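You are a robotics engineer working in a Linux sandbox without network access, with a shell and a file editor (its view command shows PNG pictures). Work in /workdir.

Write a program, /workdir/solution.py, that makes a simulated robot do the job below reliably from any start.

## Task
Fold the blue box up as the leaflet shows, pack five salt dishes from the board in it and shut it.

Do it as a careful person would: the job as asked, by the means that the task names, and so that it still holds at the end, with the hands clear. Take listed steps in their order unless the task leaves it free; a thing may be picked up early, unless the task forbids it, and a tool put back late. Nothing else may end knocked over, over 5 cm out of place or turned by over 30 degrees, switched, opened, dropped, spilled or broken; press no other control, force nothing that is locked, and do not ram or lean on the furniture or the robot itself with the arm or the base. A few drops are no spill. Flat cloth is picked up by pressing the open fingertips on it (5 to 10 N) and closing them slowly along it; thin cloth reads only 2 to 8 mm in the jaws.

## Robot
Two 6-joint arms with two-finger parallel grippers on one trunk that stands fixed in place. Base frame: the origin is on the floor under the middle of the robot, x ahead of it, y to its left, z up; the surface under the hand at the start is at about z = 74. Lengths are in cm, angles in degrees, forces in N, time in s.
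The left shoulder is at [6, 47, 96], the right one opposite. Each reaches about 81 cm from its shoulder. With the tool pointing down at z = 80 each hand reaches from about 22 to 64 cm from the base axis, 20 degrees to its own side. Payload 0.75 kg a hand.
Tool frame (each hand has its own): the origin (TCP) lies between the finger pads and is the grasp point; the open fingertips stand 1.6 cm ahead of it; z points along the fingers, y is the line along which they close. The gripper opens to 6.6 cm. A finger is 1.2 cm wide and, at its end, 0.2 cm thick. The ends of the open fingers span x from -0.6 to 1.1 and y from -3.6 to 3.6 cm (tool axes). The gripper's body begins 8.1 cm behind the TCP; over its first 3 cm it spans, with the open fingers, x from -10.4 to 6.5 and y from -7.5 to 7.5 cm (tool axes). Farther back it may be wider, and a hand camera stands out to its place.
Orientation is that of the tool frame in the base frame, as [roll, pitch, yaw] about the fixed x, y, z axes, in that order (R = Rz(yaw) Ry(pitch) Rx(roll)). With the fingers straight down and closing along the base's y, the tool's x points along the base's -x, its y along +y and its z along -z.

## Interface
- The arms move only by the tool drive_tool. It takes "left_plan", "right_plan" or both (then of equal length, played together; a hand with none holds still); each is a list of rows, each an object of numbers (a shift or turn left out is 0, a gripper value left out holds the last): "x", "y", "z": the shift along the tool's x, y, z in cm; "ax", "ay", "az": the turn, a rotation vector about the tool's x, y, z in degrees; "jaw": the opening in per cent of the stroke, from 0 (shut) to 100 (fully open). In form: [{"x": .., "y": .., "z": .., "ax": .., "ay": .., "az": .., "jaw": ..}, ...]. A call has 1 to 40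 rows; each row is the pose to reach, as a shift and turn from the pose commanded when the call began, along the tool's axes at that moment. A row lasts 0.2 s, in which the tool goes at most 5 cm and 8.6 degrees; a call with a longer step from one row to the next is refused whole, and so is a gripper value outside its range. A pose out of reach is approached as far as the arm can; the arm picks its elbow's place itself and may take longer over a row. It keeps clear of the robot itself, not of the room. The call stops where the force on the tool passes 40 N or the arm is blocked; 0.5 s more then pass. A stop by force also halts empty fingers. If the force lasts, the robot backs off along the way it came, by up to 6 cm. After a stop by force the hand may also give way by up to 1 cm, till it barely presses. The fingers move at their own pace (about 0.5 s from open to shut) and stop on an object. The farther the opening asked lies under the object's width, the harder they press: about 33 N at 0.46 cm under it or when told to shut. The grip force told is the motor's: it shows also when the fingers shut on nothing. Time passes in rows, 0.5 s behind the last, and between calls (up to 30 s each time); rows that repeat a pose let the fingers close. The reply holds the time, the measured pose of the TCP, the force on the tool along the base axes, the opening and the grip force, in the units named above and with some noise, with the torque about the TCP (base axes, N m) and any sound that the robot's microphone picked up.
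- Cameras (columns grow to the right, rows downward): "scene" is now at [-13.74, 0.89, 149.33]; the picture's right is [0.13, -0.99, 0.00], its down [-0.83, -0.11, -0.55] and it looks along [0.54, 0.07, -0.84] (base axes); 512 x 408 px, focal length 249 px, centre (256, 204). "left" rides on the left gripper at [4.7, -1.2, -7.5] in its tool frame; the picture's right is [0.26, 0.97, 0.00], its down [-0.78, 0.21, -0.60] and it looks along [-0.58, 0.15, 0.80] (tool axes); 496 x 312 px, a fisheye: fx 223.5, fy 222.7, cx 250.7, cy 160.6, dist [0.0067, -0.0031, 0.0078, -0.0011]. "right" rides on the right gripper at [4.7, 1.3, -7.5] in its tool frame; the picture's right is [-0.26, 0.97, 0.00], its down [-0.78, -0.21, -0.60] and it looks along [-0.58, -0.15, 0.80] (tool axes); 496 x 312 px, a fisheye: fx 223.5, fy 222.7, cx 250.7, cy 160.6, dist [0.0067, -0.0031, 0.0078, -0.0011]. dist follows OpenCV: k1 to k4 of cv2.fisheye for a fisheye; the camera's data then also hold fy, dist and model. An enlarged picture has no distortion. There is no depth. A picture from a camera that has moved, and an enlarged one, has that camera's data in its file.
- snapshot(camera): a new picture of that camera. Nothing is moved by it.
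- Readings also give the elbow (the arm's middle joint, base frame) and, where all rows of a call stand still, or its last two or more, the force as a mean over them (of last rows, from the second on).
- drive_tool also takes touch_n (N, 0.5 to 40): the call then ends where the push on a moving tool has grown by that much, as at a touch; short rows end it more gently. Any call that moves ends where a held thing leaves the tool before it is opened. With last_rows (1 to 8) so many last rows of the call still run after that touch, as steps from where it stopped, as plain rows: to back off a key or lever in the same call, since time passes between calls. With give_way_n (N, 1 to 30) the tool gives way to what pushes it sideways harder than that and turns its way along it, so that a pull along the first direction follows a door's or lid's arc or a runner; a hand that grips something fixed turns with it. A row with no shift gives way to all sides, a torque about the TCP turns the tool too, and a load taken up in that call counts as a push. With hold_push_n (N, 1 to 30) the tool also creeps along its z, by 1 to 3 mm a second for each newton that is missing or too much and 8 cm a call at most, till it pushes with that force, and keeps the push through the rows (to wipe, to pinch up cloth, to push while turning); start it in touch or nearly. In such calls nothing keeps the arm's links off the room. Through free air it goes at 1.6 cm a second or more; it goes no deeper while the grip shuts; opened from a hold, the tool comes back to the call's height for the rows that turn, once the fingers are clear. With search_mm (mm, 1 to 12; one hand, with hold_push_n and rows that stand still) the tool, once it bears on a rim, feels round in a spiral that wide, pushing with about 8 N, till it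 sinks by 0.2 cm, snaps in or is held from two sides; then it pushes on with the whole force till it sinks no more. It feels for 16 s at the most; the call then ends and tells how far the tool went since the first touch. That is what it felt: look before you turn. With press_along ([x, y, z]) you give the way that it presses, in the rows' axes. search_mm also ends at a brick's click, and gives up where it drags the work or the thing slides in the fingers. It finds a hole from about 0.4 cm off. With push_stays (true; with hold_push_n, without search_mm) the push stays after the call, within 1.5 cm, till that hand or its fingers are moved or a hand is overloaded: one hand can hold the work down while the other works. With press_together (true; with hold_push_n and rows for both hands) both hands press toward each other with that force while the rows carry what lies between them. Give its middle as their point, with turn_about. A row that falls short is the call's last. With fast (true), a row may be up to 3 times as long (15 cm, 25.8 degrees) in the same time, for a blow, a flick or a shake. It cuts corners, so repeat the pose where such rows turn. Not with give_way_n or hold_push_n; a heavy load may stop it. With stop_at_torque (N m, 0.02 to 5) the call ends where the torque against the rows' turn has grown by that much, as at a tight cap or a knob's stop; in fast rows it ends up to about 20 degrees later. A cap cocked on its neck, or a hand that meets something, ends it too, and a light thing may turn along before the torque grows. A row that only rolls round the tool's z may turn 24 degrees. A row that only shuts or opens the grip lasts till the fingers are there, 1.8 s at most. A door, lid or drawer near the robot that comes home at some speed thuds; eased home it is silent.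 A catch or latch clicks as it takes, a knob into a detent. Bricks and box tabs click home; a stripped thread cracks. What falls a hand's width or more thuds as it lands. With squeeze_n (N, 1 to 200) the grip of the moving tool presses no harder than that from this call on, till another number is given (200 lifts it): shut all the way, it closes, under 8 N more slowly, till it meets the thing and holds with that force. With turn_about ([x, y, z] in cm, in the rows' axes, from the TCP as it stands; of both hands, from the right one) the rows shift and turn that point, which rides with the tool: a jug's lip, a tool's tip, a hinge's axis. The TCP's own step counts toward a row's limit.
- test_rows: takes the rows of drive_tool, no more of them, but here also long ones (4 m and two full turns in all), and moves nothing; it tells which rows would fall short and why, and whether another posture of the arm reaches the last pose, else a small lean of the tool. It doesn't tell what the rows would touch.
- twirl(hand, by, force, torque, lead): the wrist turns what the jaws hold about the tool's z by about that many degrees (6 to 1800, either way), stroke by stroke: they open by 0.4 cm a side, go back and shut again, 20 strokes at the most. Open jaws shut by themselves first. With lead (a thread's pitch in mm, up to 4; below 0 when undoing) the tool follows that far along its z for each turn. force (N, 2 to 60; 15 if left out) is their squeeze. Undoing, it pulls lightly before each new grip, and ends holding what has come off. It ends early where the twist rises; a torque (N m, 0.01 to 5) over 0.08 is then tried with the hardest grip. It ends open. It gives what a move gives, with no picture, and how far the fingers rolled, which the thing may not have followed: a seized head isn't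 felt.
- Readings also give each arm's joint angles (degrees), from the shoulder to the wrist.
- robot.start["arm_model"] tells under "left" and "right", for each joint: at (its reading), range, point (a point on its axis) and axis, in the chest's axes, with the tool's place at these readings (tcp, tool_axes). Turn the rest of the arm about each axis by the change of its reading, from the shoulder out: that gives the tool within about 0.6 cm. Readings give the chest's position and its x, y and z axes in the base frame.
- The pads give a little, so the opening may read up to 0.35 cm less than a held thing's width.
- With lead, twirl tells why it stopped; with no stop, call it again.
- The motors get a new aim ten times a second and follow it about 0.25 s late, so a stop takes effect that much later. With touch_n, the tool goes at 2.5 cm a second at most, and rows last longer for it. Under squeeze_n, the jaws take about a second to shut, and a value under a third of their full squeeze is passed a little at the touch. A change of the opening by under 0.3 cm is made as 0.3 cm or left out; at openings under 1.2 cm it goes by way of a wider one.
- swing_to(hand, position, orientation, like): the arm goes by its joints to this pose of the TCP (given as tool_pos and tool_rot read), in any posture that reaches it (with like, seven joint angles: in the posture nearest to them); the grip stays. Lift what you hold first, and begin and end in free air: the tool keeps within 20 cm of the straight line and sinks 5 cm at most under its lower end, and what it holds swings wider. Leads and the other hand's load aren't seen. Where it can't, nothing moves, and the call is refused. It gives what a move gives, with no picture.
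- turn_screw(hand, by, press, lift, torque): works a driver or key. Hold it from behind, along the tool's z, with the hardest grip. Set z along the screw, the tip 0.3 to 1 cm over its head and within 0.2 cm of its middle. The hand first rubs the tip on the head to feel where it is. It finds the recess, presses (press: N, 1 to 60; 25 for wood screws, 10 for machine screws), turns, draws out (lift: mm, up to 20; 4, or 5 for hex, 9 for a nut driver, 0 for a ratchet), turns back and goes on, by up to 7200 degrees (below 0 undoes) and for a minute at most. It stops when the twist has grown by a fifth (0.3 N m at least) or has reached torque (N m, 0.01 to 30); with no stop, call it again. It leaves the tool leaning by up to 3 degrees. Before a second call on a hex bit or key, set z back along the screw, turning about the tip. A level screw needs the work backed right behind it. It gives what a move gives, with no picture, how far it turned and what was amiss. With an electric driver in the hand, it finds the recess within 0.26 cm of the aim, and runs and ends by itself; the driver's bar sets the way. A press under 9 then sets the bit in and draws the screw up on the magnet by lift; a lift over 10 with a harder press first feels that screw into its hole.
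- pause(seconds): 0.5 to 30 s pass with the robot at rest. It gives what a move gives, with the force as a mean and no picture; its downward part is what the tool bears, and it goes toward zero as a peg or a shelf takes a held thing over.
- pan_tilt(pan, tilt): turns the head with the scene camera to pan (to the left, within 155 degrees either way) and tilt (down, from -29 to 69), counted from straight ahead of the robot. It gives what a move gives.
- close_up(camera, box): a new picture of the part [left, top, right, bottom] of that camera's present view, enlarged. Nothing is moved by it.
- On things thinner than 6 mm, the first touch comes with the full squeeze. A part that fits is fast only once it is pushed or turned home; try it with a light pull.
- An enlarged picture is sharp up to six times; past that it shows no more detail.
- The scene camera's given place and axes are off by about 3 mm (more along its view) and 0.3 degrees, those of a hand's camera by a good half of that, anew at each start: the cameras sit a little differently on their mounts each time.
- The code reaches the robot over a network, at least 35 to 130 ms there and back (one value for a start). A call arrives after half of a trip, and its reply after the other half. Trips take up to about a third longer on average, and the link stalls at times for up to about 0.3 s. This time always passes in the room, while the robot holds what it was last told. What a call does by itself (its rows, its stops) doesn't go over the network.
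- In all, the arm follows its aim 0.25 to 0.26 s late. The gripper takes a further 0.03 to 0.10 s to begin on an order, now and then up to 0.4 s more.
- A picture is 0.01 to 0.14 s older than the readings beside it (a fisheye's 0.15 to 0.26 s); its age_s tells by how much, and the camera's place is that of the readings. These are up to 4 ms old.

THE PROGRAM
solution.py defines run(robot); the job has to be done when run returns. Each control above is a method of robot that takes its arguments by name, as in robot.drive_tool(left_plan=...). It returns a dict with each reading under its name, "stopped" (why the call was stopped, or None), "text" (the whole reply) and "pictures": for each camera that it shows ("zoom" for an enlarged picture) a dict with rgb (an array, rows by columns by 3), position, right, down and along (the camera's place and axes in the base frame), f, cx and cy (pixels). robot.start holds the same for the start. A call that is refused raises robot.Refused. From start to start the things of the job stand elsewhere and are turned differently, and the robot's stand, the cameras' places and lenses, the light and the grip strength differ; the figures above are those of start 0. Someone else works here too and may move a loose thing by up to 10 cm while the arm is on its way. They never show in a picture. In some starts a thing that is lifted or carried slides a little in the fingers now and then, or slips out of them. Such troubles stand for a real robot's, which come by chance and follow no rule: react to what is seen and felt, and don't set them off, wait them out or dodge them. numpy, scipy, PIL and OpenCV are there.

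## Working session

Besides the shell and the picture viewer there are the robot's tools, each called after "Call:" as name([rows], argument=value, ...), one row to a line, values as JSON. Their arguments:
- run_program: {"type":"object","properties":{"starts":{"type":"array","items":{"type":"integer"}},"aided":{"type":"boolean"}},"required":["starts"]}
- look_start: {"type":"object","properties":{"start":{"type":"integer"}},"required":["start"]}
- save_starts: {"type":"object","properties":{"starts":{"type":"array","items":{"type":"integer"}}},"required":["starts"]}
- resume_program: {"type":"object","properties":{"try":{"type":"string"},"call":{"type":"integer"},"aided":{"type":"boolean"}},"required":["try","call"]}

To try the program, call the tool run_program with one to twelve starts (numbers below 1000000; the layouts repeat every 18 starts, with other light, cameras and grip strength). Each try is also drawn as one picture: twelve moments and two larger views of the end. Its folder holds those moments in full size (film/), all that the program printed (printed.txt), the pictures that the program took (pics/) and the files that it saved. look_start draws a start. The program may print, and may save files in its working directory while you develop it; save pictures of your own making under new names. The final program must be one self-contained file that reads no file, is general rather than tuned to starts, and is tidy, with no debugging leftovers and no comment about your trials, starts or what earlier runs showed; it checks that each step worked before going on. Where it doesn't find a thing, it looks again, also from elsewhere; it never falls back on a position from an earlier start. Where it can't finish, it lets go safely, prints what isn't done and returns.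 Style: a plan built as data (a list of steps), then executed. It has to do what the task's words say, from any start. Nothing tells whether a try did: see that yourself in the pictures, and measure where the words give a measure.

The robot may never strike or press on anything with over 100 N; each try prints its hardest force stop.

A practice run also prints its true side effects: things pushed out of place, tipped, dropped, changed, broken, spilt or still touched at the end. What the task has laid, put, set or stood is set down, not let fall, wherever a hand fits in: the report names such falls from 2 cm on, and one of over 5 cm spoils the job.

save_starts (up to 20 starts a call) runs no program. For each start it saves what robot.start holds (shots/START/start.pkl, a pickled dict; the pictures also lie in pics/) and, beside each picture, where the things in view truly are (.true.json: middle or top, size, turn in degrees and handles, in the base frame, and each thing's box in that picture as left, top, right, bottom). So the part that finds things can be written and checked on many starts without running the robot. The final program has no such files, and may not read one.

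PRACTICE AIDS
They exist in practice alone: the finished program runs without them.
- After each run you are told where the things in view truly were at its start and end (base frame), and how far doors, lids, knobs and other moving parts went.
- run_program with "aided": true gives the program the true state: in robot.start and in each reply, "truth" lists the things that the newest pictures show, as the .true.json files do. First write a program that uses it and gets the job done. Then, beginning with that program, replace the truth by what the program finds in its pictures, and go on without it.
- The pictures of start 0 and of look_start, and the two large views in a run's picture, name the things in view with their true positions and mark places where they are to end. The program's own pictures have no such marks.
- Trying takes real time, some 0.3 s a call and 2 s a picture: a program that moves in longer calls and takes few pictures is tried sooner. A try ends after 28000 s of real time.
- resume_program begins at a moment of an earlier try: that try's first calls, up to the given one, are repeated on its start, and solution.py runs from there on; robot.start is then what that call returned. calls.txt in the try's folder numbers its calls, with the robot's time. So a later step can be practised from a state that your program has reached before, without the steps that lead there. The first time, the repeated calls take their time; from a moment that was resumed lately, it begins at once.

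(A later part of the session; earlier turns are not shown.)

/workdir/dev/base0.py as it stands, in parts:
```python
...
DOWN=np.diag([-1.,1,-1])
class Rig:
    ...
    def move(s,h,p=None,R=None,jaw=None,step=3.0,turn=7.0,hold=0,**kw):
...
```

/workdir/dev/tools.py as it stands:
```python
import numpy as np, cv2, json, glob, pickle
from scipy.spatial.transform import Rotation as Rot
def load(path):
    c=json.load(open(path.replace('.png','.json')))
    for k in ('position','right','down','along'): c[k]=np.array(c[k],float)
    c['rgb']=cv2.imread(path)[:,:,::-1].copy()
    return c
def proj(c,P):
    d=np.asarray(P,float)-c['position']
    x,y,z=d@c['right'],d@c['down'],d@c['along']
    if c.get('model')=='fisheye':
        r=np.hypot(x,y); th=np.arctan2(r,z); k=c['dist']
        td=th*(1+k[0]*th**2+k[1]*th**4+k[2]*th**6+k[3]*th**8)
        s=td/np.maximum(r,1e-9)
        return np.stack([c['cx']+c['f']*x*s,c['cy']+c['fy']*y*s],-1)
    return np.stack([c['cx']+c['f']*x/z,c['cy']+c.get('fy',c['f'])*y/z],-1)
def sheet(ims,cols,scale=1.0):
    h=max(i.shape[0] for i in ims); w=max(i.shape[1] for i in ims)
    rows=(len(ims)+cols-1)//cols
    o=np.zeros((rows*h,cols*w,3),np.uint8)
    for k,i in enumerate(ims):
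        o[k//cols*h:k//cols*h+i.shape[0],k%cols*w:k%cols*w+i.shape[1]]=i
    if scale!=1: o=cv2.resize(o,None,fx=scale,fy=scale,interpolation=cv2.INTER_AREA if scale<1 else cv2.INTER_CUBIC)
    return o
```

View /workdir/v/blank.png

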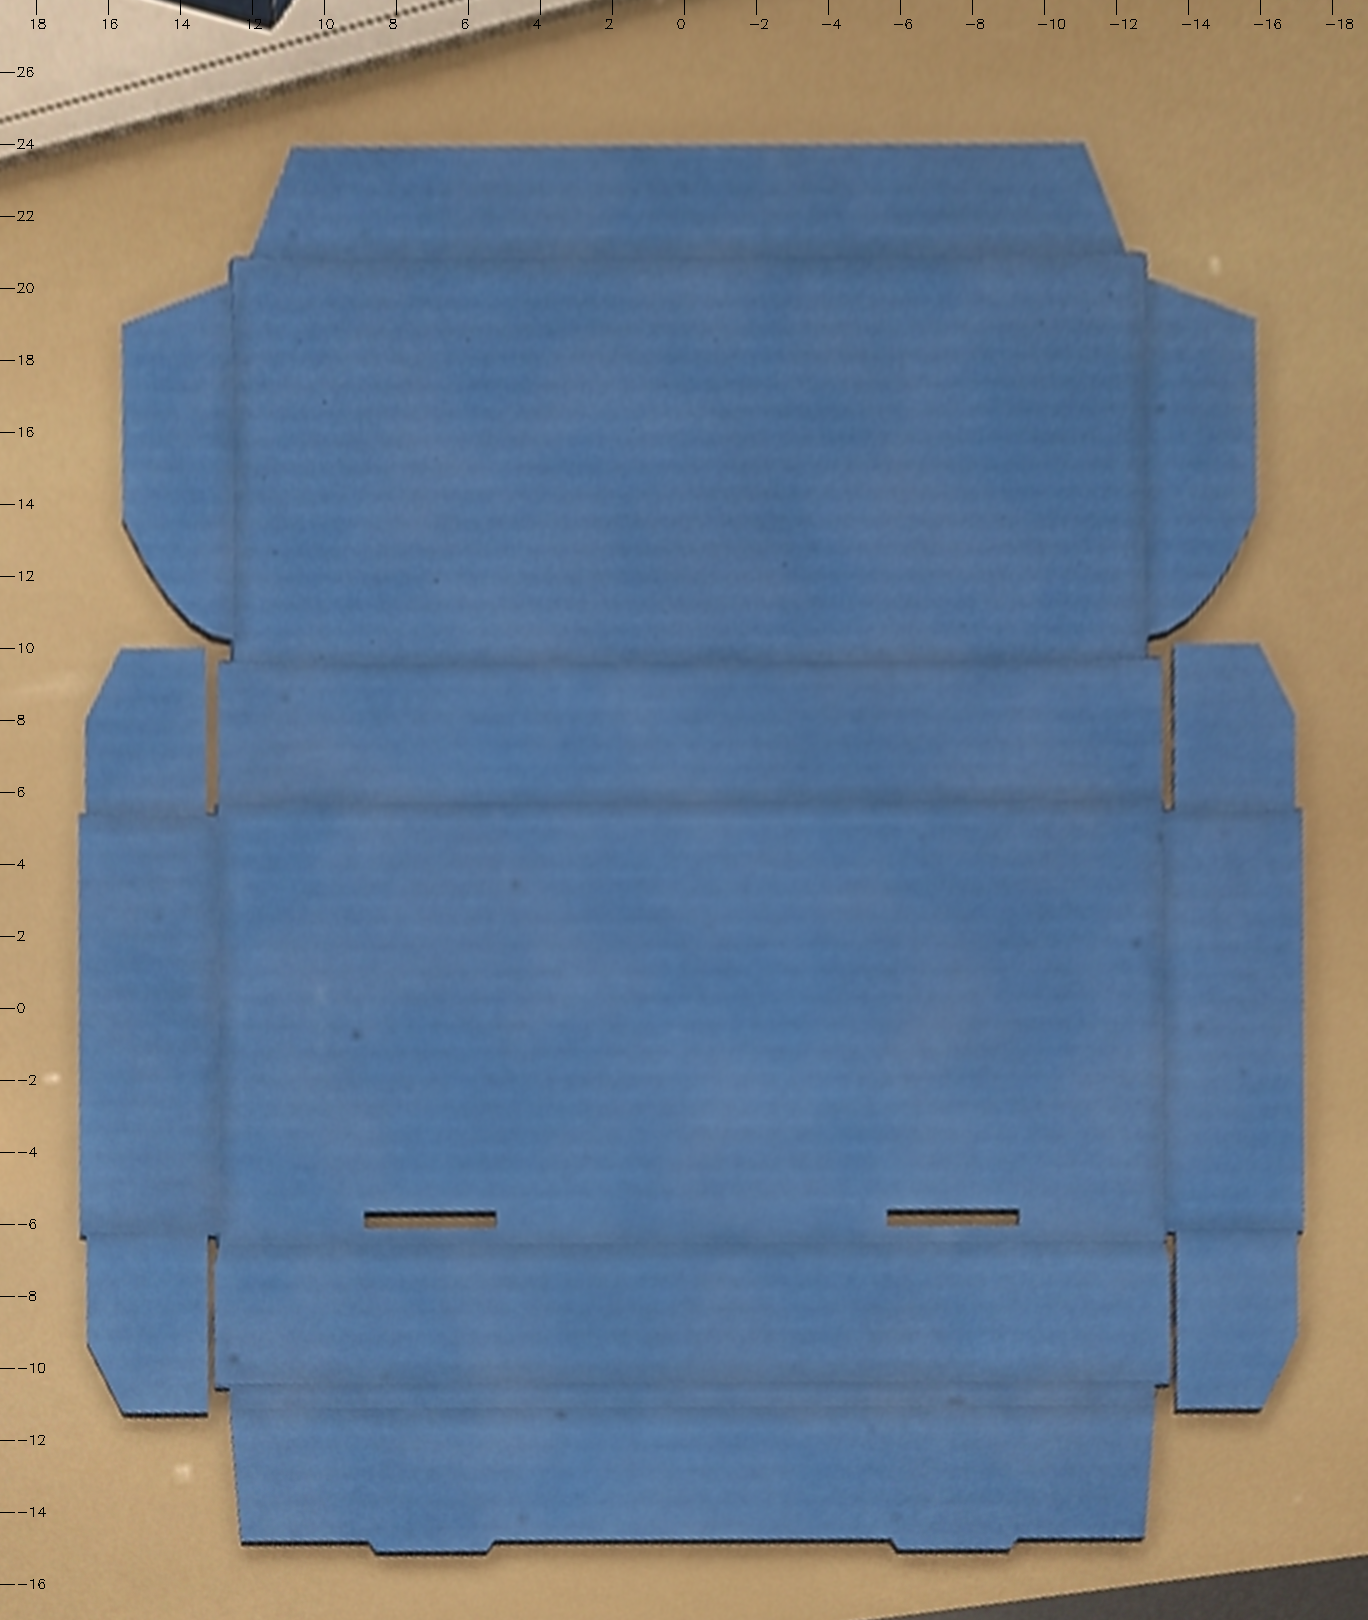

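```bash
cd /workdir && cat > dev/kin.py <<'EOF'
import numpy as np
from scipy.spatial.transform import Rotation as Rot
def rv(a): return Rot.from_rotvec(np.radians(np.asarray(a,float))).as_matrix()
def torv(R): return Rot.from_matrix(R).as_rotvec(degrees=True)
def rpy(a): return Rot.from_euler('xyz', a, degrees=True).as_matrix()
def Rx(a): a=np.radians(a);c,s=np.cos(a),np.sin(a);return np.array([[1,0,0],[0,c,-s],[0,s,c]])
def Ry(a): a=np.radians(a);c,s=np.cos(a),np.sin(a);return np.array([[c,0,s],[0,1,0],[-s,0,c]])
def Rz(a): a=np.radians(a);c,s=np.cos(a),np.sin(a);return np.array([[c,-s,0],[s,c,0],[0,0,1]])
SH={'left':np.array([6,47,96.]),'right':np.array([6,-47,96.])}
SG={'left':-1,'right':1}
LO=np.array([-175,-104,2,-175,-105,-175.]);HI=np.array([175,70,178,175,126,175.])
def fk(h,q,full=False):
    s=SG[h]
    R0=Rz(s*q[0]);R1=R0@Ry(q[1]);e=SH[h]+R1@[6,0,30]
    R2=R1@Ry(q[2]);R3=R2@Rz(s*q[3]);w=e+R3[:,2]*30
    R4=R3@Ry(q[4]);R5=R4@Rz(s*q[5]);p=w+R5[:,2]*19.97
    if full: return p,R5,[SH[h],SH[h],e,w,w,w],[s*R0[:,2],R1[:,1],R2[:,1],s*R3[:,2],R4[:,1],s*R5[:,2]]
    return p,R5
def ik(h,p,R,flip=False):
    s=SG[h];w=p-19.97*R[:,2]-SH[h]
    hd=np.degrees(np.arctan2(w[1],w[0]));r=np.hypot(w[0],w[1]);d=np.linalg.norm(w)
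    a=np.hypot(6,30);b=30
    if d>a+b-1e-6: return None
    A=np.degrees(np.arccos((a*a+d*d-b*b)/(2*a*d)));E=np.degrees(np.arccos((a*a+b*b-d*d)/(2*a*b)))
    off=np.degrees(np.arctan2(6,30))
    q1=np.degrees(np.arctan2(r,w[2]))-A-off;q2=180-E+off
    M=(Rz(hd)@Ry(q1+q2)).T@R
    q4=np.degrees(np.arccos(np.clip(M[2,2],-1,1)));q3=np.degrees(np.arctan2(M[1,2],M[0,2]));q5=np.degrees(np.arctan2(M[2,1],-M[2,0]))
    if flip: q3+=180;q4=-q4;q5+=180
    wr=lambda x:(x+180)%360-180
    return np.array([s*hd,q1,q2,wr(s*q3),q4,wr(s*q5)])
def q6(r,h): return np.delete(np.array(r[h+'_joint angles'],float),2)
EOF
python3 - <<'EOF'
import sys; sys.path.insert(0,'dev')
from kin import *
import pickle
for s in (0,4,17):
    d=pickle.load(open(f'shots/{s}/start.pkl','rb'))
    for h in ('left','right'):
        q=np.delete(d['arm_model'][h]['at'],2); p,R=fk(h,q)
        print(np.round(p-d[h+'_tool_pos'],2),np.round(torv(R@rpy(d[h+'_tool_rot']).T),2),np.round(ik(h,p,R)-q,2))
        c=d['pictures'][h]; Rt=rpy(d[h+'_tool_rot'])
        print('   cam',np.round(Rt.T@(c['position']-d[h+'_tool_pos']),2),np.round(Rt.T@c['right'],3),np.round(Rt.T@c['along'],3),c['f'],c['fy'],c['cx'],c['cy'],c['dist'])
EOF
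cat dev/base0.py > solution.py; cat >> solution.py <<'EOF'
def run(robot):
    g=Rig(robot)
    T=robot.start['truth']; T=T['things'] if isinstance(T,dict) else T
    b=[t for t in T if t['name']=='blue box'][0]
    c=np.array(b['centre']); B=rv([0,0,b['yaw']+90])
    log=[]
    def shot(h):
        r=robot.pause(seconds=0.5); g.last=r
        r=robot.snapshot(camera=h)
        log.append((h,{k:v for k,v in r.items() if k not in('pictures',)},r['pictures'][h]))
    for off,yaw,tilt,roll in [((-5,0,20),0,0,0),((-5,0,12),0,0,0),((0,-5,12),60,0,0),((0,-12,10),90,20,0),((0,-15,8),90,45,0),((3,0,12),130,0,0),((-5,0,12),0,-20,0),((-5,0,12),0,0,25),((-5,0,12),0,0,-25),((0,5,12),-60,0,0),((5,0,12),0,25,0),((-5,0,12),0,0,0)]:
        g.move('right',c+B@off,B@rv([0,0,yaw])@rv([0,-tilt,0])@rv([roll,0,0])@DOWN,jaw=100,hold=1)
        shot('right')
    g.move('right',[35,-45,100],DOWN)
    g.move('left',c+B@[0,15,22],rv([0,0,-60])@rv([0,-30,0])@DOWN)
    for off,yaw,tilt,roll in [((0,15,14),-60,30,0),((0,12,10),-90,35,0),((0,8,8),-60,50,0),((-5,15,10),-30,30,-20),((5,15,10),-110,30,20),((0,15,14),-60,30,0)]:
        g.move('left',c+B@off,rv([0,0,yaw])@rv([0,-tilt,0])@rv([roll,0,0])@DOWN,jaw=100,hold=1)
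        shot('left')
    pickle.dump(log,open('cal.pkl','wb'))
EOF
```

```text
[ 0.05 -0.04 -0.  ] [-0.02  0.06 -0.03] [ 0.  0. -0. -0.  0. -0.]
   cam [ 4.75 -1.22 -7.49] [0.256 0.967 0.   ] [-0.575  0.152  0.803] 223.5 222.7 250.7 160.6 [ 0.0067 -0.0031  0.0078 -0.0011]
[ 0.01  0.04 -0.03] [-0.03  0.   -0.01] [ 0.  0. -0. -0.  0.  0.]
   cam [ 4.76  1.35 -7.51] [-0.257  0.966  0.001] [-0.576 -0.154  0.803] 223.5 222.7 250.7 160.6 [ 0.0067 -0.0031  0.0078 -0.0011]
[0.01 0.04 0.01] [-0.    0.04 -0.05] [-0.  0. -0.  0.  0.  0.]
   cam [ 4.79 -1.24 -7.48] [0.257 0.966 0.001] [-0.578  0.153  0.802] 223.5 222.7 250.7 160.6 [ 0.0067 -0.0031  0.0078 -0.0011]
[-0.    0.04  0.02] [-0.02  0.1   0.09] [ 0.  0. -0.  0.  0.  0.]
   cam [ 4.8   1.28 -7.54] [-0.254  0.967  0.001] [-0.577 -0.153  0.802] 223.5 222.7 250.7 160.6 [ 0.0067 -0.0031  0.0078 -0.0011]
[ 0.06 -0.03 -0.02] [ 0.01 -0.   -0.02] [-0.  0. -0. -0.  0. -0.]
   cam [ 4.67 -1.32 -7.46] [0.256 0.967 0.002] [-0.578  0.151  0.802] 223.5 222.7 250.7 160.6 [ 0.0067 -0.0031  0.0078 -0.0011]
[ 0.01  0.02 -0.02] [-0.02  0.08  0.03] [-0.  0.  0. -0.  0.  0.]
   cam [ 4.76  1.16 -7.51] [-0.257  0.967  0.003] [-0.577 -0.155  0.802] 223.5 222.7 250.7 160.6 [ 0.0067 -0.0031  0.0078 -0.0011]
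```

Call:
run_program(starts=[2,8,11], aided=true)

```text
start 2: the program ran to its end; ended at 63 s after 56 calls; force stops 0; side effects: none; picture: runs/004_start2/film.png
truly, at the start (base frame, cm): blue box middle [36.1, -12.8, 74.1], turned -76.0 degrees; salt dish middle [43.6, 13.5, 76.4], turned -92.0 degrees; blue box inside top [36.2, -12.7, 74.3], turned -76.0 degrees; salt dish middle [39.9, 21.3, 76.4], turned -92.0 degrees; salt dish middle [47.9, 21.0, 76.4], turned -92.0 degrees; salt dish middle [55.9, 20.7, 76.4], turned -92.0 degrees; salt dish middle [51.6, 13.2, 76.4], turned -92.0 degrees; board middle [47.7, 17.2, 74.6], turned -92.0 degrees; blue box left back ear middle [40.2, 3.8, 74.1], turned to 0.0 degrees (shut 90.0, open 0.0); blue box front wall middle [28.2, -14.8, 74.1], turned to -0.0 degrees (shut 90.0, open 0.0); blue box back wall middle [43.9, -10.8, 74.1], turned to -0.0 degrees (shut 90.0, open 0.0); blue box left lid wing middle [48.1, 4.8, 74.1], turned to 0.0 degrees (shut 90.0, open 0.0); blue box left side middle [32.4, 1.9, 74.1], turned to 0.0 degrees (shut 90.0, open 0.0); blue box wall top middle [26.0, -15.3, 74.1], turned to -0.0 degrees (shut 90.0, open 0.0); blue box left front ear middle [24.4, -0.2, 74.1], turned to 0.0 degrees (shut 90.0, open 0.0); blue box inner wall middle [23.8, -15.9, 74.1], turned to 0.0 degrees (shut 90.0, open 0.0)
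truly, at the end (base frame, cm): blue box middle [36.1, -12.8, 74.1], turned -76.0 degrees; salt dish middle [43.6, 13.5, 76.4], turned -92.0 degrees; blue box inside top [36.2, -12.7, 74.3], turned -76.0 degrees; salt dish middle [39.9, 21.3, 76.4], turned -92.0 degrees; salt dish middle [55.9, 20.7, 76.4], turned -92.0 degrees; salt dish middle [51.6, 13.2, 76.4], turned -92.0 degrees; blue box left side middle [32.4, 1.9, 74.1], turned to 0.0 degrees (shut 90.0, open 0.0); blue box back wall middle [43.9, -10.8, 74.1], turned to -0.0 degrees (shut 90.0, open 0.0); blue box left back ear middle [40.2, 3.8, 74.1], turned to 0.0 degrees (shut 90.0, open 0.0); blue box front wall middle [28.2, -14.8, 74.1], turned to -0.0 degrees (shut 90.0, open 0.0); blue box left front ear middle [24.4, -0.2, 74.1], turned to 0.0 degrees (shut 90.0, open 0.0); blue box wall top middle [26.0, -15.3, 74.1], turned to -0.0 degrees (shut 90.0, open 0.0); blue box inner wall middle [23.8, -15.9, 74.1], turned to 0.0 degrees (shut 90.0, open 0.0); blue box lid middle [51.3, -8.9, 74.1], turned to -0.0 degrees (shut 90.0, open 0.0); blue box left lid wing middle [48.1, 4.8, 74.1], turned to 0.0 degrees (shut 90.0, open 0.0); blue box right side middle [39.7, -27.4, 74.1], turned to 0.0 degrees (shut 90.0, open 0.0)
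truly, parts that move: blue box left back ear turns from 90 (shut) to 0 (open) degrees: 0 at the start, 0 to 0 on the way, 0 at the end; blue box front wall turns from 90 (shut) to 0 (open) degrees: -0 at the start, -0 to -0 on the way, -0 at the end; blue box back wall turns from 90 (shut) to 0 (open) degrees: -0 at the start, -0 to -0 on the way, -0 at the end; blue box left lid wing turns from 90 (shut) to 0 (open) degrees: 0 at the start, 0 to 0 on the way, 0 at the end; blue box left side turns from 90 (shut) to 0 (open) degrees: 0 at the start, 0 to 0 on the way, 0 at the end; blue box wall top turns from 90 (shut) to 0 (open) degrees: -0 at the start, -0 to -0 on the way, -0 at the end; blue box left front ear turns from 90 (shut) to 0 (open) degrees: 0 at the start, 0 to 0 on the way, 0 at the end; blue box inner wall turns from 90 (shut) to 0 (open) degrees: 0 at the start, 0 to 0 on the way, 0 at the end
right cmd [ 31.25 -14.01  94.1 ] err [-0.1   0.09 -0.68] [-0.9  0.7 -0.2] F [10.9, 15.9, -0.2] gap 6.6
right cmd [ 31.25 -14.01  86.1 ] err [0.36 0.23 0.86] [ 0.8 -0.6 -0.2] F [1.8, 3.1, 6.1] gap 6.6
right cmd [ 37.31 -17.65  86.1 ] err [-0.12  0.05  0.35] [ 0.6 -0.1 -0.1] F [-12.7, -10.7, -0.1] gap 6.6
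right cmd [ 39.   -24.44  84.1 ] err [ 0.14  0.2  -0.24] [ 0.4  0.2 -0.1] F [10.7, 6.1, -3.5] gap 6.6
right cmd [ 39.73 -27.35  82.1 ] err [0.09 0.29 0.45] [ 0.6 -0.9  0.4] F [0.0, 0.7, 5.4] gap 6.6
right cmd [ 39.01 -12.07  86.1 ] err [-0.07 -0.13  0.69] [ 0.6 -0.5 -0.3] F [-12.4, -13.8, -0.2] gap 6.6
right cmd [ 31.25 -14.01  86.1 ] err [-0.06  0.01 -0.89] [-0.7  0.5  0.4] F [14.3, 13.6, -4.1] gap 6.6
right cmd [ 31.25 -14.01  86.1 ] err [-0.15  0.12 -0.56] [-0.5  0.8  0.2] F [11.8, 11.2, -5.1] gap 6.6
right cmd [ 31.25 -14.01  86.1 ] err [ 0.03 -0.12  0.42] [ 0.5 -0.3 -0.2] F [-7.9, -16.0, -0.2] gap 6.6
right cmd [34.89 -7.95 86.1 ] err [-0.02  0.14  0.21] [ 0.1 -0.1  0.5] F [4.2, 5.6, 1.3] gap 6.6
right cmd [ 40.95 -11.59  86.1 ] err [-0.11  0.09 -1.06] [-0.9  0.7 -0.2] F [10.8, 15.3, -4.3] gap 6.6
right cmd [ 31.25 -14.01  86.1 ] err [ 0.34  0.12 -0.89] [-0.7  0.2 -0.4] F [10.7, 13.0, -5.3] gap 6.6
right cmd [ 35. -45. 100.] err [-0.38  0.1  -0.89] [ 0.9  1.1 -0. ] F [1.1, 0.2, -8.8] gap 6.6
left cmd [32.47  1.75 96.1 ] err [0.14 0.36 0.23] [ 0.5 -0.3  0.4] F [-7.7, 13.3, -0.8] gap 6.6
left cmd [32.47  1.75 88.1 ] err [ 0.36 -0.14  0.84] [-0.5 -0.8 -0. ] F [1.6, -3.8, 6.8] gap 6.6
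left cmd [33.2  -1.16 84.1 ] err [-0.17  0.11  0.24] [ 0.2 -0.6  0.3] F [-11.8, 14.2, 2.2] gap 6.6
left cmd [34.16 -5.04 82.1 ] err [0.04 0.61 1.12] [ 2.7 -0.3 -5.8] F [0.7, 1.4, 2.6] gap 6.6
left cmd [27.62  0.54 84.1 ] err [ 6.34 -4.61 -1.37] [ -1.6 -23.2 -21.3] F [1.2, -3.8, -3.1] gap 6.6
left cmd [37.32  2.96 84.1 ] err [ 5.28 -7.84  2.16] [ -1.1 -22.8 -21.5] F [-15.6, 15.8, 3.6] gap 6.6
left cmd [32.47  1.75 88.1 ] err [ 4.48 -5.57 -1.71] [  0.  -22.  -21.5] F [10.6, -17.8, -6.5] gap 6.6

start 8: the program ran to its end; ended at 64 s after 56 calls; force stops 0; side effects: none; picture: runs/004_start8/film.png
truly, at the start (base frame, cm): blue box middle [35.4, -13.8, 74.1], turned -86.0 degrees; salt dish middle [46.4, 22.6, 76.4], turned -100.0 degrees; blue box inside top [35.6, -13.8, 74.3], turned -86.0 degrees; salt dish middle [33.2, 17.3, 76.4], turned -100.0 degrees; salt dish middle [38.5, 24.0, 76.4], turned -100.0 degrees; salt dish middle [41.1, 15.8, 76.4], turned -100.0 degrees; salt dish middle [30.6, 25.5, 76.4], turned -100.0 degrees; board middle [37.8, 20.3, 74.6], turned -100.0 degrees; blue box left side middle [34.2, 1.3, 74.1], turned to 0.0 degrees (shut 90.0, open 0.0); blue box left back ear middle [42.3, 1.9, 74.1], turned to 0.0 degrees (shut 90.0, open 0.0); blue box left front ear middle [26.0, 0.6, 74.1], turned to 0.0 degrees (shut 90.0, open 0.0); blue box back wall middle [43.5, -13.1, 74.1], turned to -0.0 degrees (shut 90.0, open 0.0); blue box front wall middle [27.3, -14.4, 74.1], turned to -0.0 degrees (shut 90.0, open 0.0); blue box wall top middle [25.0, -14.6, 74.1], turned to -0.0 degrees (shut 90.0, open 0.0); blue box inner wall middle [22.8, -14.8, 74.1], turned to 0.0 degrees (shut 90.0, open 0.0);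 blue box left lid wing middle [50.3, 1.6, 74.1], turned to 0.0 degrees (shut 90.0, open 0.0)
truly, at the end (base frame, cm): blue box middle [35.4, -13.8, 74.1], turned -86.0 degrees; salt dish middle [46.4, 22.6, 76.4], turned -100.0 degrees; blue box inside top [35.6, -13.8, 74.3], turned -86.0 degrees; salt dish middle [33.2, 17.3, 76.4], turned -100.0 degrees; salt dish middle [38.5, 24.0, 76.4], turned -100.0 degrees; salt dish middle [41.1, 15.8, 76.4], turned -100.0 degrees; salt dish middle [30.6, 25.5, 76.4], turned -100.0 degrees; blue box left side middle [34.2, 1.3, 74.1], turned to 0.0 degrees (shut 90.0, open 0.0); blue box left back ear middle [42.3, 1.9, 74.1], turned to 0.0 degrees (shut 90.0, open 0.0); blue box left front ear middle [26.0, 0.6, 74.1], turned to 0.0 degrees (shut 90.0, open 0.0); blue box left lid wing middle [50.3, 1.6, 74.1], turned to 0.0 degrees (shut 90.0, open 0.0); blue box back wall middle [43.5, -13.1, 74.1], turned to -0.0 degrees (shut 90.0, open 0.0); blue box front wall middle [27.3, -14.4, 74.1], turned to -0.0 degrees (shut 90.0, open 0.0); board middle [37.8, 20.3, 74.6], turned -100.0 degrees; blue box wall top middle [25.0, -14.6, 74.1], turned to -0.0 degrees (shut 90.0, open 0.0); blue box inner wall middle [22.8, -14.8, 74.1], turned to 0.0 degrees (shut 90.0, open 0.0)
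truly, parts that move: blue box left side turns from 90 (shut) to 0 (open) degrees: 0 at the start, 0 to 0 on the way, 0 at the end; blue box left back ear turns from 90 (shut) to 0 (open) degrees: 0 at the start, 0 to 0 on the way, 0 at the end; blue box left front ear turns from 90 (shut) to 0 (open) degrees: 0 at the start, 0 to 0 on the way, 0 at the end; blue box back wall turns from 90 (shut) to 0 (open) degrees: -0 at the start, -0 to -0 on the way, -0 at the end; blue box front wall turns from 90 (shut) to 0 (open) degrees: -0 at the start, -0 to -0 on the way, -0 at the end; blue box wall top turns from 90 (shut) to 0 (open) degrees: -0 at the start, -0 to -0 on the way, -0 at the end; blue box inner wall turns from 90 (shut) to 0 (open) degrees: 0 at the start, 0 to 0 on the way, 0 at the end; blue box left lid wing turns from 90 (shut) to 0 (open) degrees: 0 at the start, 0 to 0 on the way, 0 at the end
right cmd [ 30.41 -14.15  94.1 ] err [ 0.06  0.16 -0.77] [-0.9  0.5  0.1] F [10.8, 15.2, -0.5] gap 6.59
right cmd [ 30.41 -14.15  86.1 ] err [0.15 0.25 0.85] [ 0.9 -0.7  0.1] F [2.1, 2.0, 7.5] gap 6.59
right cmd [ 35.75 -18.79  86.1 ] err [-0.16  0.1   0.55] [ 0.4 -0.2 -0.1] F [-11.2, -9.6, -0.5] gap 6.59
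right cmd [ 36.24 -25.77  84.1 ] err [-0.05  0.2  -0.49] [0.3 0.8 0.3] F [13.1, 7.4, -5.9] gap 6.59
right cmd [ 36.45 -28.76  82.1 ] err [0.47 0.46 0.69] [ 0.7 -1.1  0.2] F [4.3, 2.0, 4.7] gap 6.59
right cmd [ 38.39 -13.59  86.1 ] err [-0.06  0.01  0.5 ] [ 0.6 -0.2 -0.3] F [-12.5, -13.8, 0.1] gap 6.59
right cmd [ 30.41 -14.15  86.1 ] err [ 0.01  0.03 -0.74] [-0.8  0.6  0.3] F [13.9, 14.8, -3.9] gap 6.59
right cmd [ 30.41 -14.15  86.1 ] err [-0.15  0.13 -0.54] [-0.5  0.9  0.5] F [10.9, 11.8, -4.5] gap 6.59
right cmd [ 30.41 -14.15  86.1 ] err [ 0.08 -0.02  0.48] [ 0.7 -0.3 -0.2] F [-8.7, -16.9, 0.6] gap 6.59
right cmd [35.05 -8.81 86.1 ] err [ 0.02  0.16 -0.26] [-0.4  0.2  0.7] F [9.1, 12.4, 1.2] gap 6.59
right cmd [ 40.39 -13.45  86.1 ] err [-0.22  0.13 -0.89] [-0.7  1.  -0.4] F [10.7, 14.3, -3.7] gap 6.59
right cmd [ 30.41 -14.15  86.1 ] err [ 0.03 -0.1  -0.71] [-0.5  0.4 -0.1] F [8.9, 10.7, -5.7] gap 6.59
right cmd [ 35. -45. 100.] err [-0.21  0.07 -0.95] [ 0.9  1.7 -0.2] F [1.9, 1.1, -9.2] gap 6.59
left cmd [34.35  1.16 96.1 ] err [0.11 0.62 0.08] [0.4 0.1 0.6] F [-7.9, 14.2, -1.0] gap 6.59
left cmd [34.35  1.16 88.1 ] err [0.26 0.03 0.57] [-0.2 -0.7  0.1] F [1.9, -2.3, 6.1] gap 6.59
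left cmd [34.56 -1.83 84.1 ] err [-0.15  0.07  0.3 ] [-0.  -0.4  0.1] F [-12.0, 12.4, 2.2] gap 6.59
left cmd [34.84 -5.82 82.1 ] err [0.26 0.5  1.15] [ 2.3 -0.1 -5. ] F [1.5, 1.4, 3.1] gap 6.59
left cmd [29.37  0.81 84.1 ] err [ 0.37  1.13 -0.27] [ 4.1  0.9 -5.3] F [6.1, -13.7, -7.8] gap 6.59
left cmd [39.34  1.51 84.1 ] err [0.31 0.21 1.06] [ 2.8  0.4 -5. ] F [-12.8, 11.9, 1.9] gap 6.59
left cmd [34.35  1.16 88.1 ] err [ 0.56  0.75 -0.8 ] [ 4.5  1.6 -4.8] F [2.2, -2.9, -8.6] gap 6.59

start 11: the program ran to its end; ended at 66 s after 56 calls; force stops 0; side effects: none; picture: runs/004_start11/film.png
truly, at the start (base frame, cm): blue box middle [37.2, -20.8, 74.1], turned -98.0 degrees; salt dish middle [33.6, 16.7, 76.4], turned -94.0 degrees; blue box inside top [37.3, -20.8, 74.3], turned -98.0 degrees; salt dish middle [37.1, 8.8, 76.4], turned -94.0 degrees; salt dish middle [41.6, 16.2, 76.4], turned -94.0 degrees; salt dish middle [49.6, 15.7, 76.4], turned -94.0 degrees; salt dish middle [45.1, 8.3, 76.4], turned -94.0 degrees; blue box front wall middle [29.1, -19.7, 74.1], turned to -0.0 degrees (shut 90.0, open 0.0); blue box wall top middle [26.8, -19.4, 74.1], turned to -0.0 degrees (shut 90.0, open 0.0); blue box left front ear middle [31.0, -4.7, 74.1], turned to 0.0 degrees (shut 90.0, open 0.0); blue box left side middle [39.2, -5.8, 74.1], turned to 0.0 degrees (shut 90.0, open 0.0); blue box inner wall middle [24.6, -19.1, 74.1], turned to 0.0 degrees (shut 90.0, open 0.0); blue box back wall middle [45.2, -21.9, 74.1], turned to -0.0 degrees (shut 90.0, open 0.0); blue box left back ear middle [47.2, -6.9, 74.1], turned to 0.0 degrees (shut 90.0, open 0.0); board middle [41.3, 12.4, 74.6], turned -94.0 degrees; blue box right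 front ear middle [27.0, -34.6, 74.1], turned to 0.0 degrees (shut 90.0, open 0.0)
truly, at the end (base frame, cm): blue box middle [37.2, -20.8, 74.1], turned -98.0 degrees; salt dish middle [33.6, 16.7, 76.4], turned -94.0 degrees; blue box inside top [37.3, -20.8, 74.3], turned -98.0 degrees; salt dish middle [37.1, 8.8, 76.4], turned -94.0 degrees; salt dish middle [41.6, 16.2, 76.4], turned -94.0 degrees; salt dish middle [49.6, 15.7, 76.4], turned -94.0 degrees; salt dish middle [45.1, 8.3, 76.4], turned -94.0 degrees; blue box left side middle [39.2, -5.8, 74.1], turned to 0.0 degrees (shut 90.0, open 0.0); blue box left back ear middle [47.2, -6.9, 74.1], turned to 0.0 degrees (shut 90.0, open 0.0); blue box left front ear middle [31.0, -4.7, 74.1], turned to 0.0 degrees (shut 90.0, open 0.0); blue box left lid wing middle [54.9, -9.0, 74.1], turned to 0.0 degrees (shut 90.0, open 0.0); board middle [41.3, 12.4, 74.6], turned -94.0 degrees; blue box back wall middle [45.2, -21.9, 74.1], turned to -0.0 degrees (shut 90.0, open 0.0); blue box front wall middle [29.1, -19.7, 74.1], turned to -0.0 degrees (shut 90.0, open 0.0); blue box wall top middle [26.8, -19.4, 74.1], turned to -0.0 degrees (shut 90.0, open 0.0); blue box inner wall middle [24.6, -19.1, 74.1], turned to 0.0 degrees (shut 90.0, open 0.0)
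truly, parts that move: blue box front wall turns from 90 (shut) to 0 (open) degrees: -0 at the start, -0 to -0 on the way, -0 at the end; blue box wall top turns from 90 (shut) to 0 (open) degrees: -0 at the start, -0 to -0 on the way, -0 at the end; blue box left front ear turns from 90 (shut) to 0 (open) degrees: 0 at the start, 0 to 0 on the way, 0 at the end; blue box left side turns from 90 (shut) to 0 (open) degrees: 0 at the start, 0 to 0 on the way, 0 at the end; blue box inner wall turns from 90 (shut) to 0 (open) degrees: 0 at the start, 0 to 0 on the way, 0 at the end; blue box back wall turns from 90 (shut) to 0 (open) degrees: -0 at the start, -0 to -0 on the way, -0 at the end; blue box left back ear turns from 90 (shut) to 0 (open) degrees: 0 at the start, 0 to 0 on the way, 0 at the end; blue box right front ear turns from 90 (shut) to 0 (open) degrees: 0 at the start, 0 to 0 on the way, 0 at the end
right cmd [ 32.25 -20.1   94.1 ] err [-0.1   0.03 -0.51] [-0.4  0.6  0.2] F [10.9, 11.2, 1.6] gap 6.6
right cmd [ 32.25 -20.1   86.1 ] err [0.22 0.26 0.7 ] [ 0.8 -0.7  0. ] F [2.0, 2.6, 6.3] gap 6.6
right cmd [ 36.5  -25.75  86.1 ] err [0.07 0.31 0.16] [ 0.3 -0.1 -0.2] F [3.9, 3.5, 1.0] gap 6.6
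right cmd [ 35.53 -32.68  84.1 ] err [ 0.07  0.34 -0.31] [0.5 0.5 0.1] F [8.1, 2.4, -5.4] gap 6.6
right cmd [ 35.11 -35.65  82.1 ] err [0.45 0.43 0.43] [ 0.7 -1.   0.2] F [2.7, 1.3, 4.4] gap 6.6
right cmd [ 40.17 -21.22  86.1 ] err [ 0.05 -0.11  0.28] [ 0.3 -0.3 -0.1] F [-11.7, -9.7, -0.3] gap 6.6
right cmd [ 32.25 -20.1   86.1 ] err [-0.05  0.12 -0.54] [-0.4  0.9  0.5] F [12.7, 10.0, -3.2] gap 6.6
right cmd [ 32.25 -20.1   86.1 ] err [-0.1   0.18 -0.36] [-0.2  0.8  0.2] F [10.8, 7.8, -3.0] gap 6.6
right cmd [ 32.25 -20.1   86.1 ] err [ 0.   -0.07  0.28] [ 0.7 -0.1  0.1] F [-9.9, -13.9, 0.3] gap 6.6
right cmd [ 37.9  -15.85  86.1 ] err [-0.15  0.04 -0.84] [-1.1  0.8  0.4] F [12.3, 13.2, -2.6] gap 6.6
right cmd [ 42.15 -21.5   86.1 ] err [-0.07  0.13 -0.76] [-0.6  1.  -0.2] F [10.8, 11.6, -4.1] gap 6.6
right cmd [ 32.25 -20.1   86.1 ] err [ 0.05 -0.03 -0.34] [-0.3  0.2 -0.4] F [6.1, 5.3, -5.4] gap 6.6
right cmd [ 35. -45. 100.] err [-0.32  0.26 -0.73] [ 0.9  1.2 -0.1] F [-0.2, 0.2, -8.4] gap 6.6
left cmd [39.29 -5.95 96.1 ] err [-0.12  0.16 -0.03] [ 0.4 -0.1  0. ] F [-11.1, 19.2, -2.1] gap 6.6
left cmd [39.29 -5.95 88.1 ] err [ 0.06 -0.1   0.69] [-0.3 -0.4  0. ] F [2.3, -3.8, 6.8] gap 6.6
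left cmd [38.87 -8.92 84.1 ] err [-0.12 -0.04  0.18] [ 0.1 -0.2 -0.2] F [-15.5, 20.5, 2.0] gap 6.6
left cmd [ 38.31 -12.88  82.1 ] err [ 0.13  0.09 -0.23] [ 0.4 -0.1  0.1] F [0.3, -0.7, 0.5] gap 6.6
left cmd [34.34 -5.25 84.1 ] err [-0.17  0.01 -1.73] [ 1.5  0.4 -0.3] F [8.4, -16.1, -8.5] gap 6.6
left cmd [44.24 -6.64 84.1 ] err [-0.14 -0.03  0.21] [0.1 0.  0.1] F [-16.8, 17.9, 1.9] gap 6.6
left cmd [39.29 -5.95 88.1 ] err [ 0.09  0.14 -1.94] [ 1.5  0.8 -0.1] F [13.7, -19.1, -5.5] gap 6.6
```

```bash
cd /workdir && cat > dev/cal1.py <<'EOF'
import sys; sys.path.insert(0,'dev')
from tools import *; from kin import *
from scipy.optimize import least_squares
from scipy.ndimage import map_coordinates
half=[(-14.37,0),(-14.37,5.45),(-14.67,5.6),(-14.67,8.8),(-14.37,8.95),(-14.37,12.5),(-10.7,12.8),(-10.08,12.8),(-10.08,13.17),None,(-10.78,13.45),(-10.78,15.8),(-8.95,16.8),(-5.85,16.8),(-5.85,17.0),(5.85,17.0),(5.85,16.8),(8.5,16.8),(10.45,15.8),(10.45,13.45),None,(10.65,13.0),(11.0,13.8),(12.2,14.8),(13.95,15.75),(19.45,15.75),(20.6,12.72),(21.25,12.72),(21.25,12.15),(24.35,11.0),(24.35,0)]
pts=[];tan=[]
for sg in(1,-1):
    for a,b in zip(half[:-1],half[1:]):
        if a is None or b is None: continue
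        a=np.array([a[0],a[1]*sg]);b=np.array([b[0],b[1]*sg]);L=np.linalg.norm(b-a)
        if L<1: continue
        n=int(L/0.4); t=(b-a)/L; nr=np.array([-t[1],t[0]])*sg
        for k in range(n):
            pts.append(a+(b-a)*(0.25+(L-0.5)*(k+.5)/n)/L); tan.append(nr)
pts=np.array(pts);nrm=np.array(tan)
def boxpose(run):
    T=pickle.load(open(run+'/cal.pkl','rb'))
    th={}
    for h,r,p in T:
        tt=r['truth']; tt=tt['things'] if isinstance(tt,dict) else tt
        for t in tt: th[t['name']]=t
    l=np.array(th['blue box left side']['centre']);r=np.array(th['blue box right side']['centre'])
    a=np.array(th['blue box left back ear']['centre'])+th['blue box left front ear']['centre']+l
    b=np.array(th['blue box right back ear']['centre'])+th['blue box right front ear']['centre']+r
    d=a-b
    return (l+r+np.array(th['blue box']['centre']))/3,np.degrees(np.arctan2(-d[0],d[1])),T
def moved(c,x,o):
    R=rv(x[3:]);d=dict(c)
    d['position']=o+R@(c['position']-o)+x[:3]
    for k in('right','down','along'): d[k]=R@c[k]
    return d
def fit(c,cen,yaw,o,x0=None):
    im=c['rgb'].astype(float); s=im.sum(2)+1
    blue=(im[...,2]-im[...,0]); dark=cv2.dilate(((im.max(2)<75)).astype(np.uint8),np.ones((5,5)))
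    B=Rz(yaw); x=np.zeros(6) if x0 is None else x0.copy()
    P0=np.c_[pts,np.zeros(len(pts))]@B.T+[cen[0],cen[1],0]; N=np.c_[nrm,np.zeros(len(pts))]@B.T
    for rad in (30,22,15,10,6,4,3,3):
        cc=moved(c,x,o)
        P=P0+[0,0,74.27]
        uv=proj(cc,P);T=np.cross(N,[0,0,1]);t=proj(cc,P+0.05*T)-uv;t/=np.linalg.norm(t,axis=1)[:,None]
        n=np.c_[-t[:,1],t[:,0]];n*=np.sign(((proj(cc,P+0.05*N)-uv)*n).sum(1))[:,None]
        k=np.arange(-rad,rad+.1,0.5)
        S=uv[:,None]+n[:,None]*k[None,:,None]-0.5
        f=lambda I,S:map_coordinates(I,[S[...,1],S[...,0]],order=1,mode='nearest')
        g=f(blue,S-n[:,None])-f(blue,S+n[:,None]); ok=(f(blue,S-2.5*n[:,None])>25)&(f(blue,S+3*n[:,None])<-15)
        g=g*ok; j=g.argmax(1); good=(g.max(1)>25)&(uv[:,0]>5)&(uv[:,0]<490)&(uv[:,1]>5)&(uv[:,1]<306)
        w=np.clip(g-0.6*g.max(1)[:,None],0,None)*(np.abs(np.arange(len(k))[None]-j[:,None])<5); off=(w*k).sum(1)/np.maximum(w.sum(1),1e-9)
        tg=uv+n*off[:,None]
        P[((cc['position']-P)*N).sum(1)>0,2]=74.13
        def res(x): return np.r_[((proj(moved(c,x,o),P[good])-tg[good])*n[good]).sum(1),x*0.1]
        x=least_squares(res,x,loss='soft_l1',f_scale=0.3+rad/10).x
    r=res(x)[:-6]
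    return x,np.median(np.abs(r)),good.sum(),proj(moved(c,x,o),P),good
if __name__=='__main__':
  out=[]
  for run in sys.argv[1:]:
    cen,yaw,T=boxpose(run);print(run,cen,yaw);ims=[]
    for h,r,c in T:
        o=np.array(r[h+'_tool_pos']);Rt=rpy(r[h+'_tool_rot'])
        x,e,n,uv,good=fit(c,cen,yaw,o)
        print(h,q6(r,h),'dp',np.round(x[:3],2),'dR',np.round(x[3:],1),'tool',np.round(Rt.T@x[3:],1),round(e,2),n)
        im=c['rgb'][:,:,::-1].copy()
        for (u,v),g in zip(uv,good): cv2.circle(im,(int(u),int(v)),0,(0,255,0) if g else (0,0,255),1)
        ims.append(im); out.append((run,h,r,x,e,n))
    cv2.imwrite('v/cal.png',sheet(ims,3))
  pickle.dump(out,open('v/calout.pkl','wb'))
EOF
python3 dev/cal1.py runs/004_start2 runs/004_start8 runs/004_start11
```

```text
runs/004_start2 [ 36.06666667 -12.76666667  74.1       ] 14.020870305023843Traceback (most recent call last):
  File "/workdir/dev/cal1.py", line 59, in <module>
    o=np.array(r[h+'_tool_pos']);Rt=rpy(r[h+'_tool_rot'])
               ~^^^^^^^^^^^^^^^
KeyError: 'right_tool_pos'
```

View /workdir/v/cal.png

```text
The path /workdir/v/cal.png does not exist. Please provide a valid path.
```

```bash
cd /workdir && python3 - <<'EOF'
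import re
s=open('dev/cal1.py').read()
s=s.replace("""        o=np.array(r[h+'_tool_pos']);Rt=rpy(r[h+'_tool_rot'])
""","""        st=pickle.load(open('shots/%s/start.pkl'%run.split('start')[-1],'rb'));c0=st['pictures'][h];R0=rpy(st[h+'_tool_rot'])
        ax=lambda c:np.c_[c['right'],c['down'],c['along']]
        Rt=Rot.from_matrix(ax(c)@ax(c0).T@R0).as_matrix();o=c['position']-Rt@R0.T@(c0['position']-st[h+'_tool_pos'])
        q=ik(h,o,Rt); r={'q':q,'p':o,'R':Rt}
""").replace("q6(r,h)","np.round(q)")
open('dev/cal1.py','w').write(s)
EOF
python3 dev/cal1.py runs/004_start2 runs/004_start8 runs/004_start11
```

```text
runs/004_start2 [ 36.06666667 -12.76666667  74.1       ] 14.020870305023843
right [53. 15. 94.  0. 72. 39.] dp [ 0.32 -0.47  0.23] dR [-1.6  1.7  1.6] tool [ 1.2  2.  -1.6] 0.06 194
right [ 52.  20. 101.   0.  58.  39.] dp [ 0.39 -0.52  0.19] dR [-1.6  1.6  1.5] tool [ 1.2  2.  -1.5] 0.07 180
right [ 43.  22.  98.   0.  59. -31.] dp [ 0.28 -0.46  0.19] dR [-1.   2.   1.7] tool [-1.6  1.5 -1.7] 0.1 182
right [ 25.  20. 112.  27.  48. -97.] dp [0.08 0.02 0.28] dR [0.4 1.7 2.1] tool [-2.2 -0.7 -1.4] 0.07 204
right [   9.   27.  115.   56.   59. -135.] dp [0.31 0.17 0.61] dR [2.  0.3 2.1] tool [-1.3 -2.  -1.6] 0.08 219
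right [ 46.  30.  84.  -0.  65. -97.] dp [ 0.15 -0.37  0.19] dR [-1.5  1.8  1.6] tool [-2.2 -0.6 -1.6] 0.09 148
right [47. 32. 87. 11. 79. 30.] dp [ 0.43 -0.42  0.38] dR [-0.6  2.1  1.7] tool [ 0.7  2.2 -1.6] 0.14 163
right [ 42.  16. 114.  33.  43.   5.] dp [ 0.19 -0.23  0.19] dR [-0.2  1.3  2.3] tool [-0.1  2.2 -1.5] 0.12 214
right [ 60.  31.  87. -17.  81.  52.] dp [ 0.43 -0.44  0.42] dR [-2.2  1.8  0.7] tool [ 1.7  1.7 -1.6] 0.05 156
right [54. 32. 81.  0. 66. 99.] dp [ 0.26 -0.59  0.15] dR [-1.8  1.5  1.6] tool [ 2.3 -0.2 -1.6] 0.09 178
right [ 51.  26.  99. -24.  39.  55.] dp [ 0.37 -0.75  0.  ] dR [-2.5  0.8  0.6] tool [ 1.8  1.4 -1.5] 0.07 138
right [ 52.  22. 101.  -0.  58.  39.] dp [ 0.37 -0.51  0.22] dR [-1.6  1.6  1.5] tool [ 1.2  2.  -1.5] 0.07 183
left [59. 22. 99. -0. 28. -1.] dp [-1.44 -1.45  0.4 ] dR [-1.3 -3.9 -2.9] tool [-0.9 -3.1  3.9] 0.08 213
left [ 54.  32.  94.  40.  31. -67.] dp [-1.13 -0.69 -0.25] dR [ 0.5 -4.3 -1.5] tool [-2.6  0.5  3.7] 0.09 163
left [  60.   35.   99.  109.    3. -113.] dp [-1.81 -0.41 -0.44] dR [ 2.8 -3.  -1.7] tool [-1.4  1.3  4. ] 0.06 192
left [  60.   35.   99.  112.    3. -115.] dp [-1.83 -0.36 -0.42] dR [ 2.9 -2.9 -1.8] tool [-1.3  1.3  4.1] 0.08 190
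left [  51.   40.   78.   36.   23. -112.] dp [-1.22 -0.97  0.01] dR [ 0.4 -4.2 -1.4] tool [-1.8  1.3  3.9] 0.07 120
left [ 59.  33.  91. -10.  14. -19.] dp [-2.08 -1.72  0.51] dR [-1.5 -3.3 -3.7] tool [-0.7 -3.2  4. ] 0.07 156
runs/004_start8 [ 35.4        -13.76666667  74.1       ] 4.495734524751332
right [54. 14. 96. -0. 71. 49.] dp [ 0.19  0.22 -0.29] dR [-0.2 -1.4  4.5] tool [ 0.4 -1.4 -4.5] 0.06 193
right [ 54.  19. 103.  -0.  57.  49.] dp [ 0.14  0.27 -0.28] dR [-0.2 -1.4  4.9] tool [ 0.3 -1.3 -4.9] 0.06 171
right [ 44.  19. 103.   0.  58. -21.] dp [ 0.04  0.34 -0.35] dR [-0.4 -1.4  5. ] tool [ 1.4 -0.3 -5. ] 0.1 182
right [ 25.  14. 121.  30.  42. -91.] dp [-0.23  0.39 -0.39] dR [-1.  -2.3  4.7] tool [ 0.5  1.2 -5.2] 0.06 200
right [   8.   20.  127.   66.   51. -139.] dp [-0.62  0.35 -0.49] dR [-1.3 -2.9  4. ] tool [-0.9  1.4 -4.9] 0.07 218
right [ 46.  28.  88.   0.  63. -88.] dp [-0.31  0.45 -0.34] dR [-0.6 -1.6  4.7] tool [ 0.8  1.5 -4.8] 0.08 160
right [47. 30. 90. 14. 76. 38.] dp [ 0.05  0.04 -0.57] dR [ 0.8 -1.2  4.4] tool [ 0.9 -1.3 -4.4] 0.09 155
right [ 44.  14. 118.  33.  37.  16.] dp [-0.07  0.23 -0.38] dR [-0.4 -2.7  4.6] tool [ 0.7 -0.5 -5.3] 0.08 201
right [ 60.  31.  86. -14.  83.  60.] dp [ 0.25  0.24 -0.25] dR [-0.1  0.1  4.5] tool [ 0.1 -1.7 -4.2] 0.06 176
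right [ 53.  32.  83.  -0.  66. 108.] dp [-0.03  0.12 -0.34] dR [-0.3 -1.4  4.7] tool [-1.  -1.1 -4.7] 0.06 181
right [ 52.  24. 101. -28.  42.  67.] dp [-0.03  0.51  0.02] dR [-1.4 -1.2  5. ] tool [-0.7 -1.2 -5.2] 0.06 142
right [ 53.  20. 103.  -0.  57.  50.] dp [ 0.13  0.27 -0.31] dR [-0.2 -1.2  4.9] tool [ 0.3 -1.3 -4.9] 0.06 175
left [58. 24. 96.  1. 30. -3.] dp [ 0.21 -0.22 -0.07] dR [-0.7  1.3  2. ] tool [ 0.3  0.1 -2.5] 0.07 208
left [ 53.  34.  90.  39.  33. -66.] dp [ 0.14 -0.4   0.08] dR [-0.8  1.4  1.8] tool [ 0.1 -0.8 -2.3] 0.06 195
left [ 60.  36.  95.  84.   3. -88.] dp [ 0.39 -0.36  0.13] dR [-1.2  1.6  1.7] tool [ 0.  -0.4 -2.6] 0.09 215
left [ 60.  25. 106.  16.  18.   5.] dp [ 0.35 -0.27 -0.  ] dR [-0.5  1.5  1.9] tool [ 0.3  0.2 -2.5] 0.05 200
left [ 48.  33.  89.  30.  33. -84.] dp [ 0.09 -0.34  0.01] dR [-1.   1.3  1.8] tool [-0.2 -0.7 -2.3] 0.06 209
left [ 56.  27.  93.   5.  36. -12.] dp [ 0.17 -0.25 -0.09] dR [-0.7  1.3  2. ] tool [ 0.5 -0.1 -2.4] 0.06 206
runs/004_start11 [ 37.16666667 -20.8         74.1       ] -7.7366918236156055
right [ 46.   8. 105.   0.  68.  54.] dp [0.08 0.43 0.05] dR [-1.  -3.1 -3.7] tool [ 0.5 -3.1  3.7] 0.06 194
right [ 46.  14. 111.   0.  54.  54.] dp [-0.02  0.54  0.06] dR [-0.5 -2.6 -3. ] tool [ 0.2 -2.7  3. ] 0.07 184
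right [ 35.  14. 112.   0.  54. -17.] dp [ 0.08  0.33 -0.02] dR [-1.1 -2.8 -2.9] tool [ 2.9 -0.9  2.9] 0.13 184
right [ 15.   8. 130.  32.  38. -91.] dp [-0.29  0.07 -0.3 ] dR [-2.1 -0.1 -2.4] tool [1.2 2.1 2.1] 0.07 197
right [  -5.   16.  137.   69.   50. -145.] dp [-1.13  0.09 -0.78] dR [-2.3  3.7 -0.7] tool [-1.8  2.8  2.9] 0.07 218
right [ 37.  22.  98.  -0.  60. -85.] dp [ 0.02  0.48 -0.01] dR [-1.  -3.2 -3.2] tool [2.1 2.6 3.2] 0.09 154
right [ 38.  24. 101.  15.  72.  39.] dp [-0.05  0.12 -0.37] dR [-3.5 -2.5 -2.9] tool [ 1.9 -2.9  3.9] 0.08 176
right [ 37.   8. 127.  35.  33.  17.] dp [-0.43  0.37 -0.15] dR [-1.2  0.1 -2.4] tool [ 1.2 -1.1  2.1] 0.1 216
right [ 52.  26.  95. -12.  80.  64.] dp [0.15 0.7  0.03] dR [-0.6 -5.3 -2.5] tool [-0.1 -3.8  4.4] 0.07 169
right [ 45.  27.  93.  -0.  62. 112.] dp [-0.12  0.61 -0.03] dR [-0.8 -2.9 -3.2] tool [-2.3 -1.8  3.3] 0.1 172
right [ 44.  19. 110. -31.  40.  74.] dp [-0.31  1.21  0.37] dR [ 1.9 -2.6 -1.8] tool [-1.3 -2.3  2.6] 0.07 144
right [ 46.  15. 111.   0.  54.  54.] dp [-0.01  0.52  0.03] dR [-0.6 -2.7 -3. ] tool [ 0.2 -2.7  3. ] 0.08 184
left [58. 40. 68.  2. 42. -3.] dp [ 0.55  0.67 -0.38] dR [ 3.1  1.  -2.8] tool [0.9 3.2 2.8] 0.06 198
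left [ 54.  50.  59.  29.  45. -52.] dp [ 0.2   0.38 -0.2 ] dR [ 1.6  0.9 -4.2] tool [3.2 1.5 3. ] 0.07 194
left [ 62.  51.  70. -11.   9.  12.] dp [ 0.82  0.54 -0.67] dR [ 3.7 -0.  -1.9] tool [0.2 3.2 2.7] 0.09 185
left [61. 38. 86.  7. 22. 19.] dp [ 0.51  0.56 -0.46] dR [ 2.9  0.9 -3. ] tool [-0.3  3.3  2.7] 0.07 197
left [ 51.  50.  60.  22.  39. -67.] dp [ 0.17  0.34 -0.33] dR [ 2.2  1.1 -3.8] tool [3.4 0.8 2.9] 0.08 214
left [57. 43. 68.  2. 42. -4.] dp [ 0.54  0.67 -0.33] dR [ 3.1  1.2 -2.9] tool [0.9 3.3 2.8] 0.06 199
```

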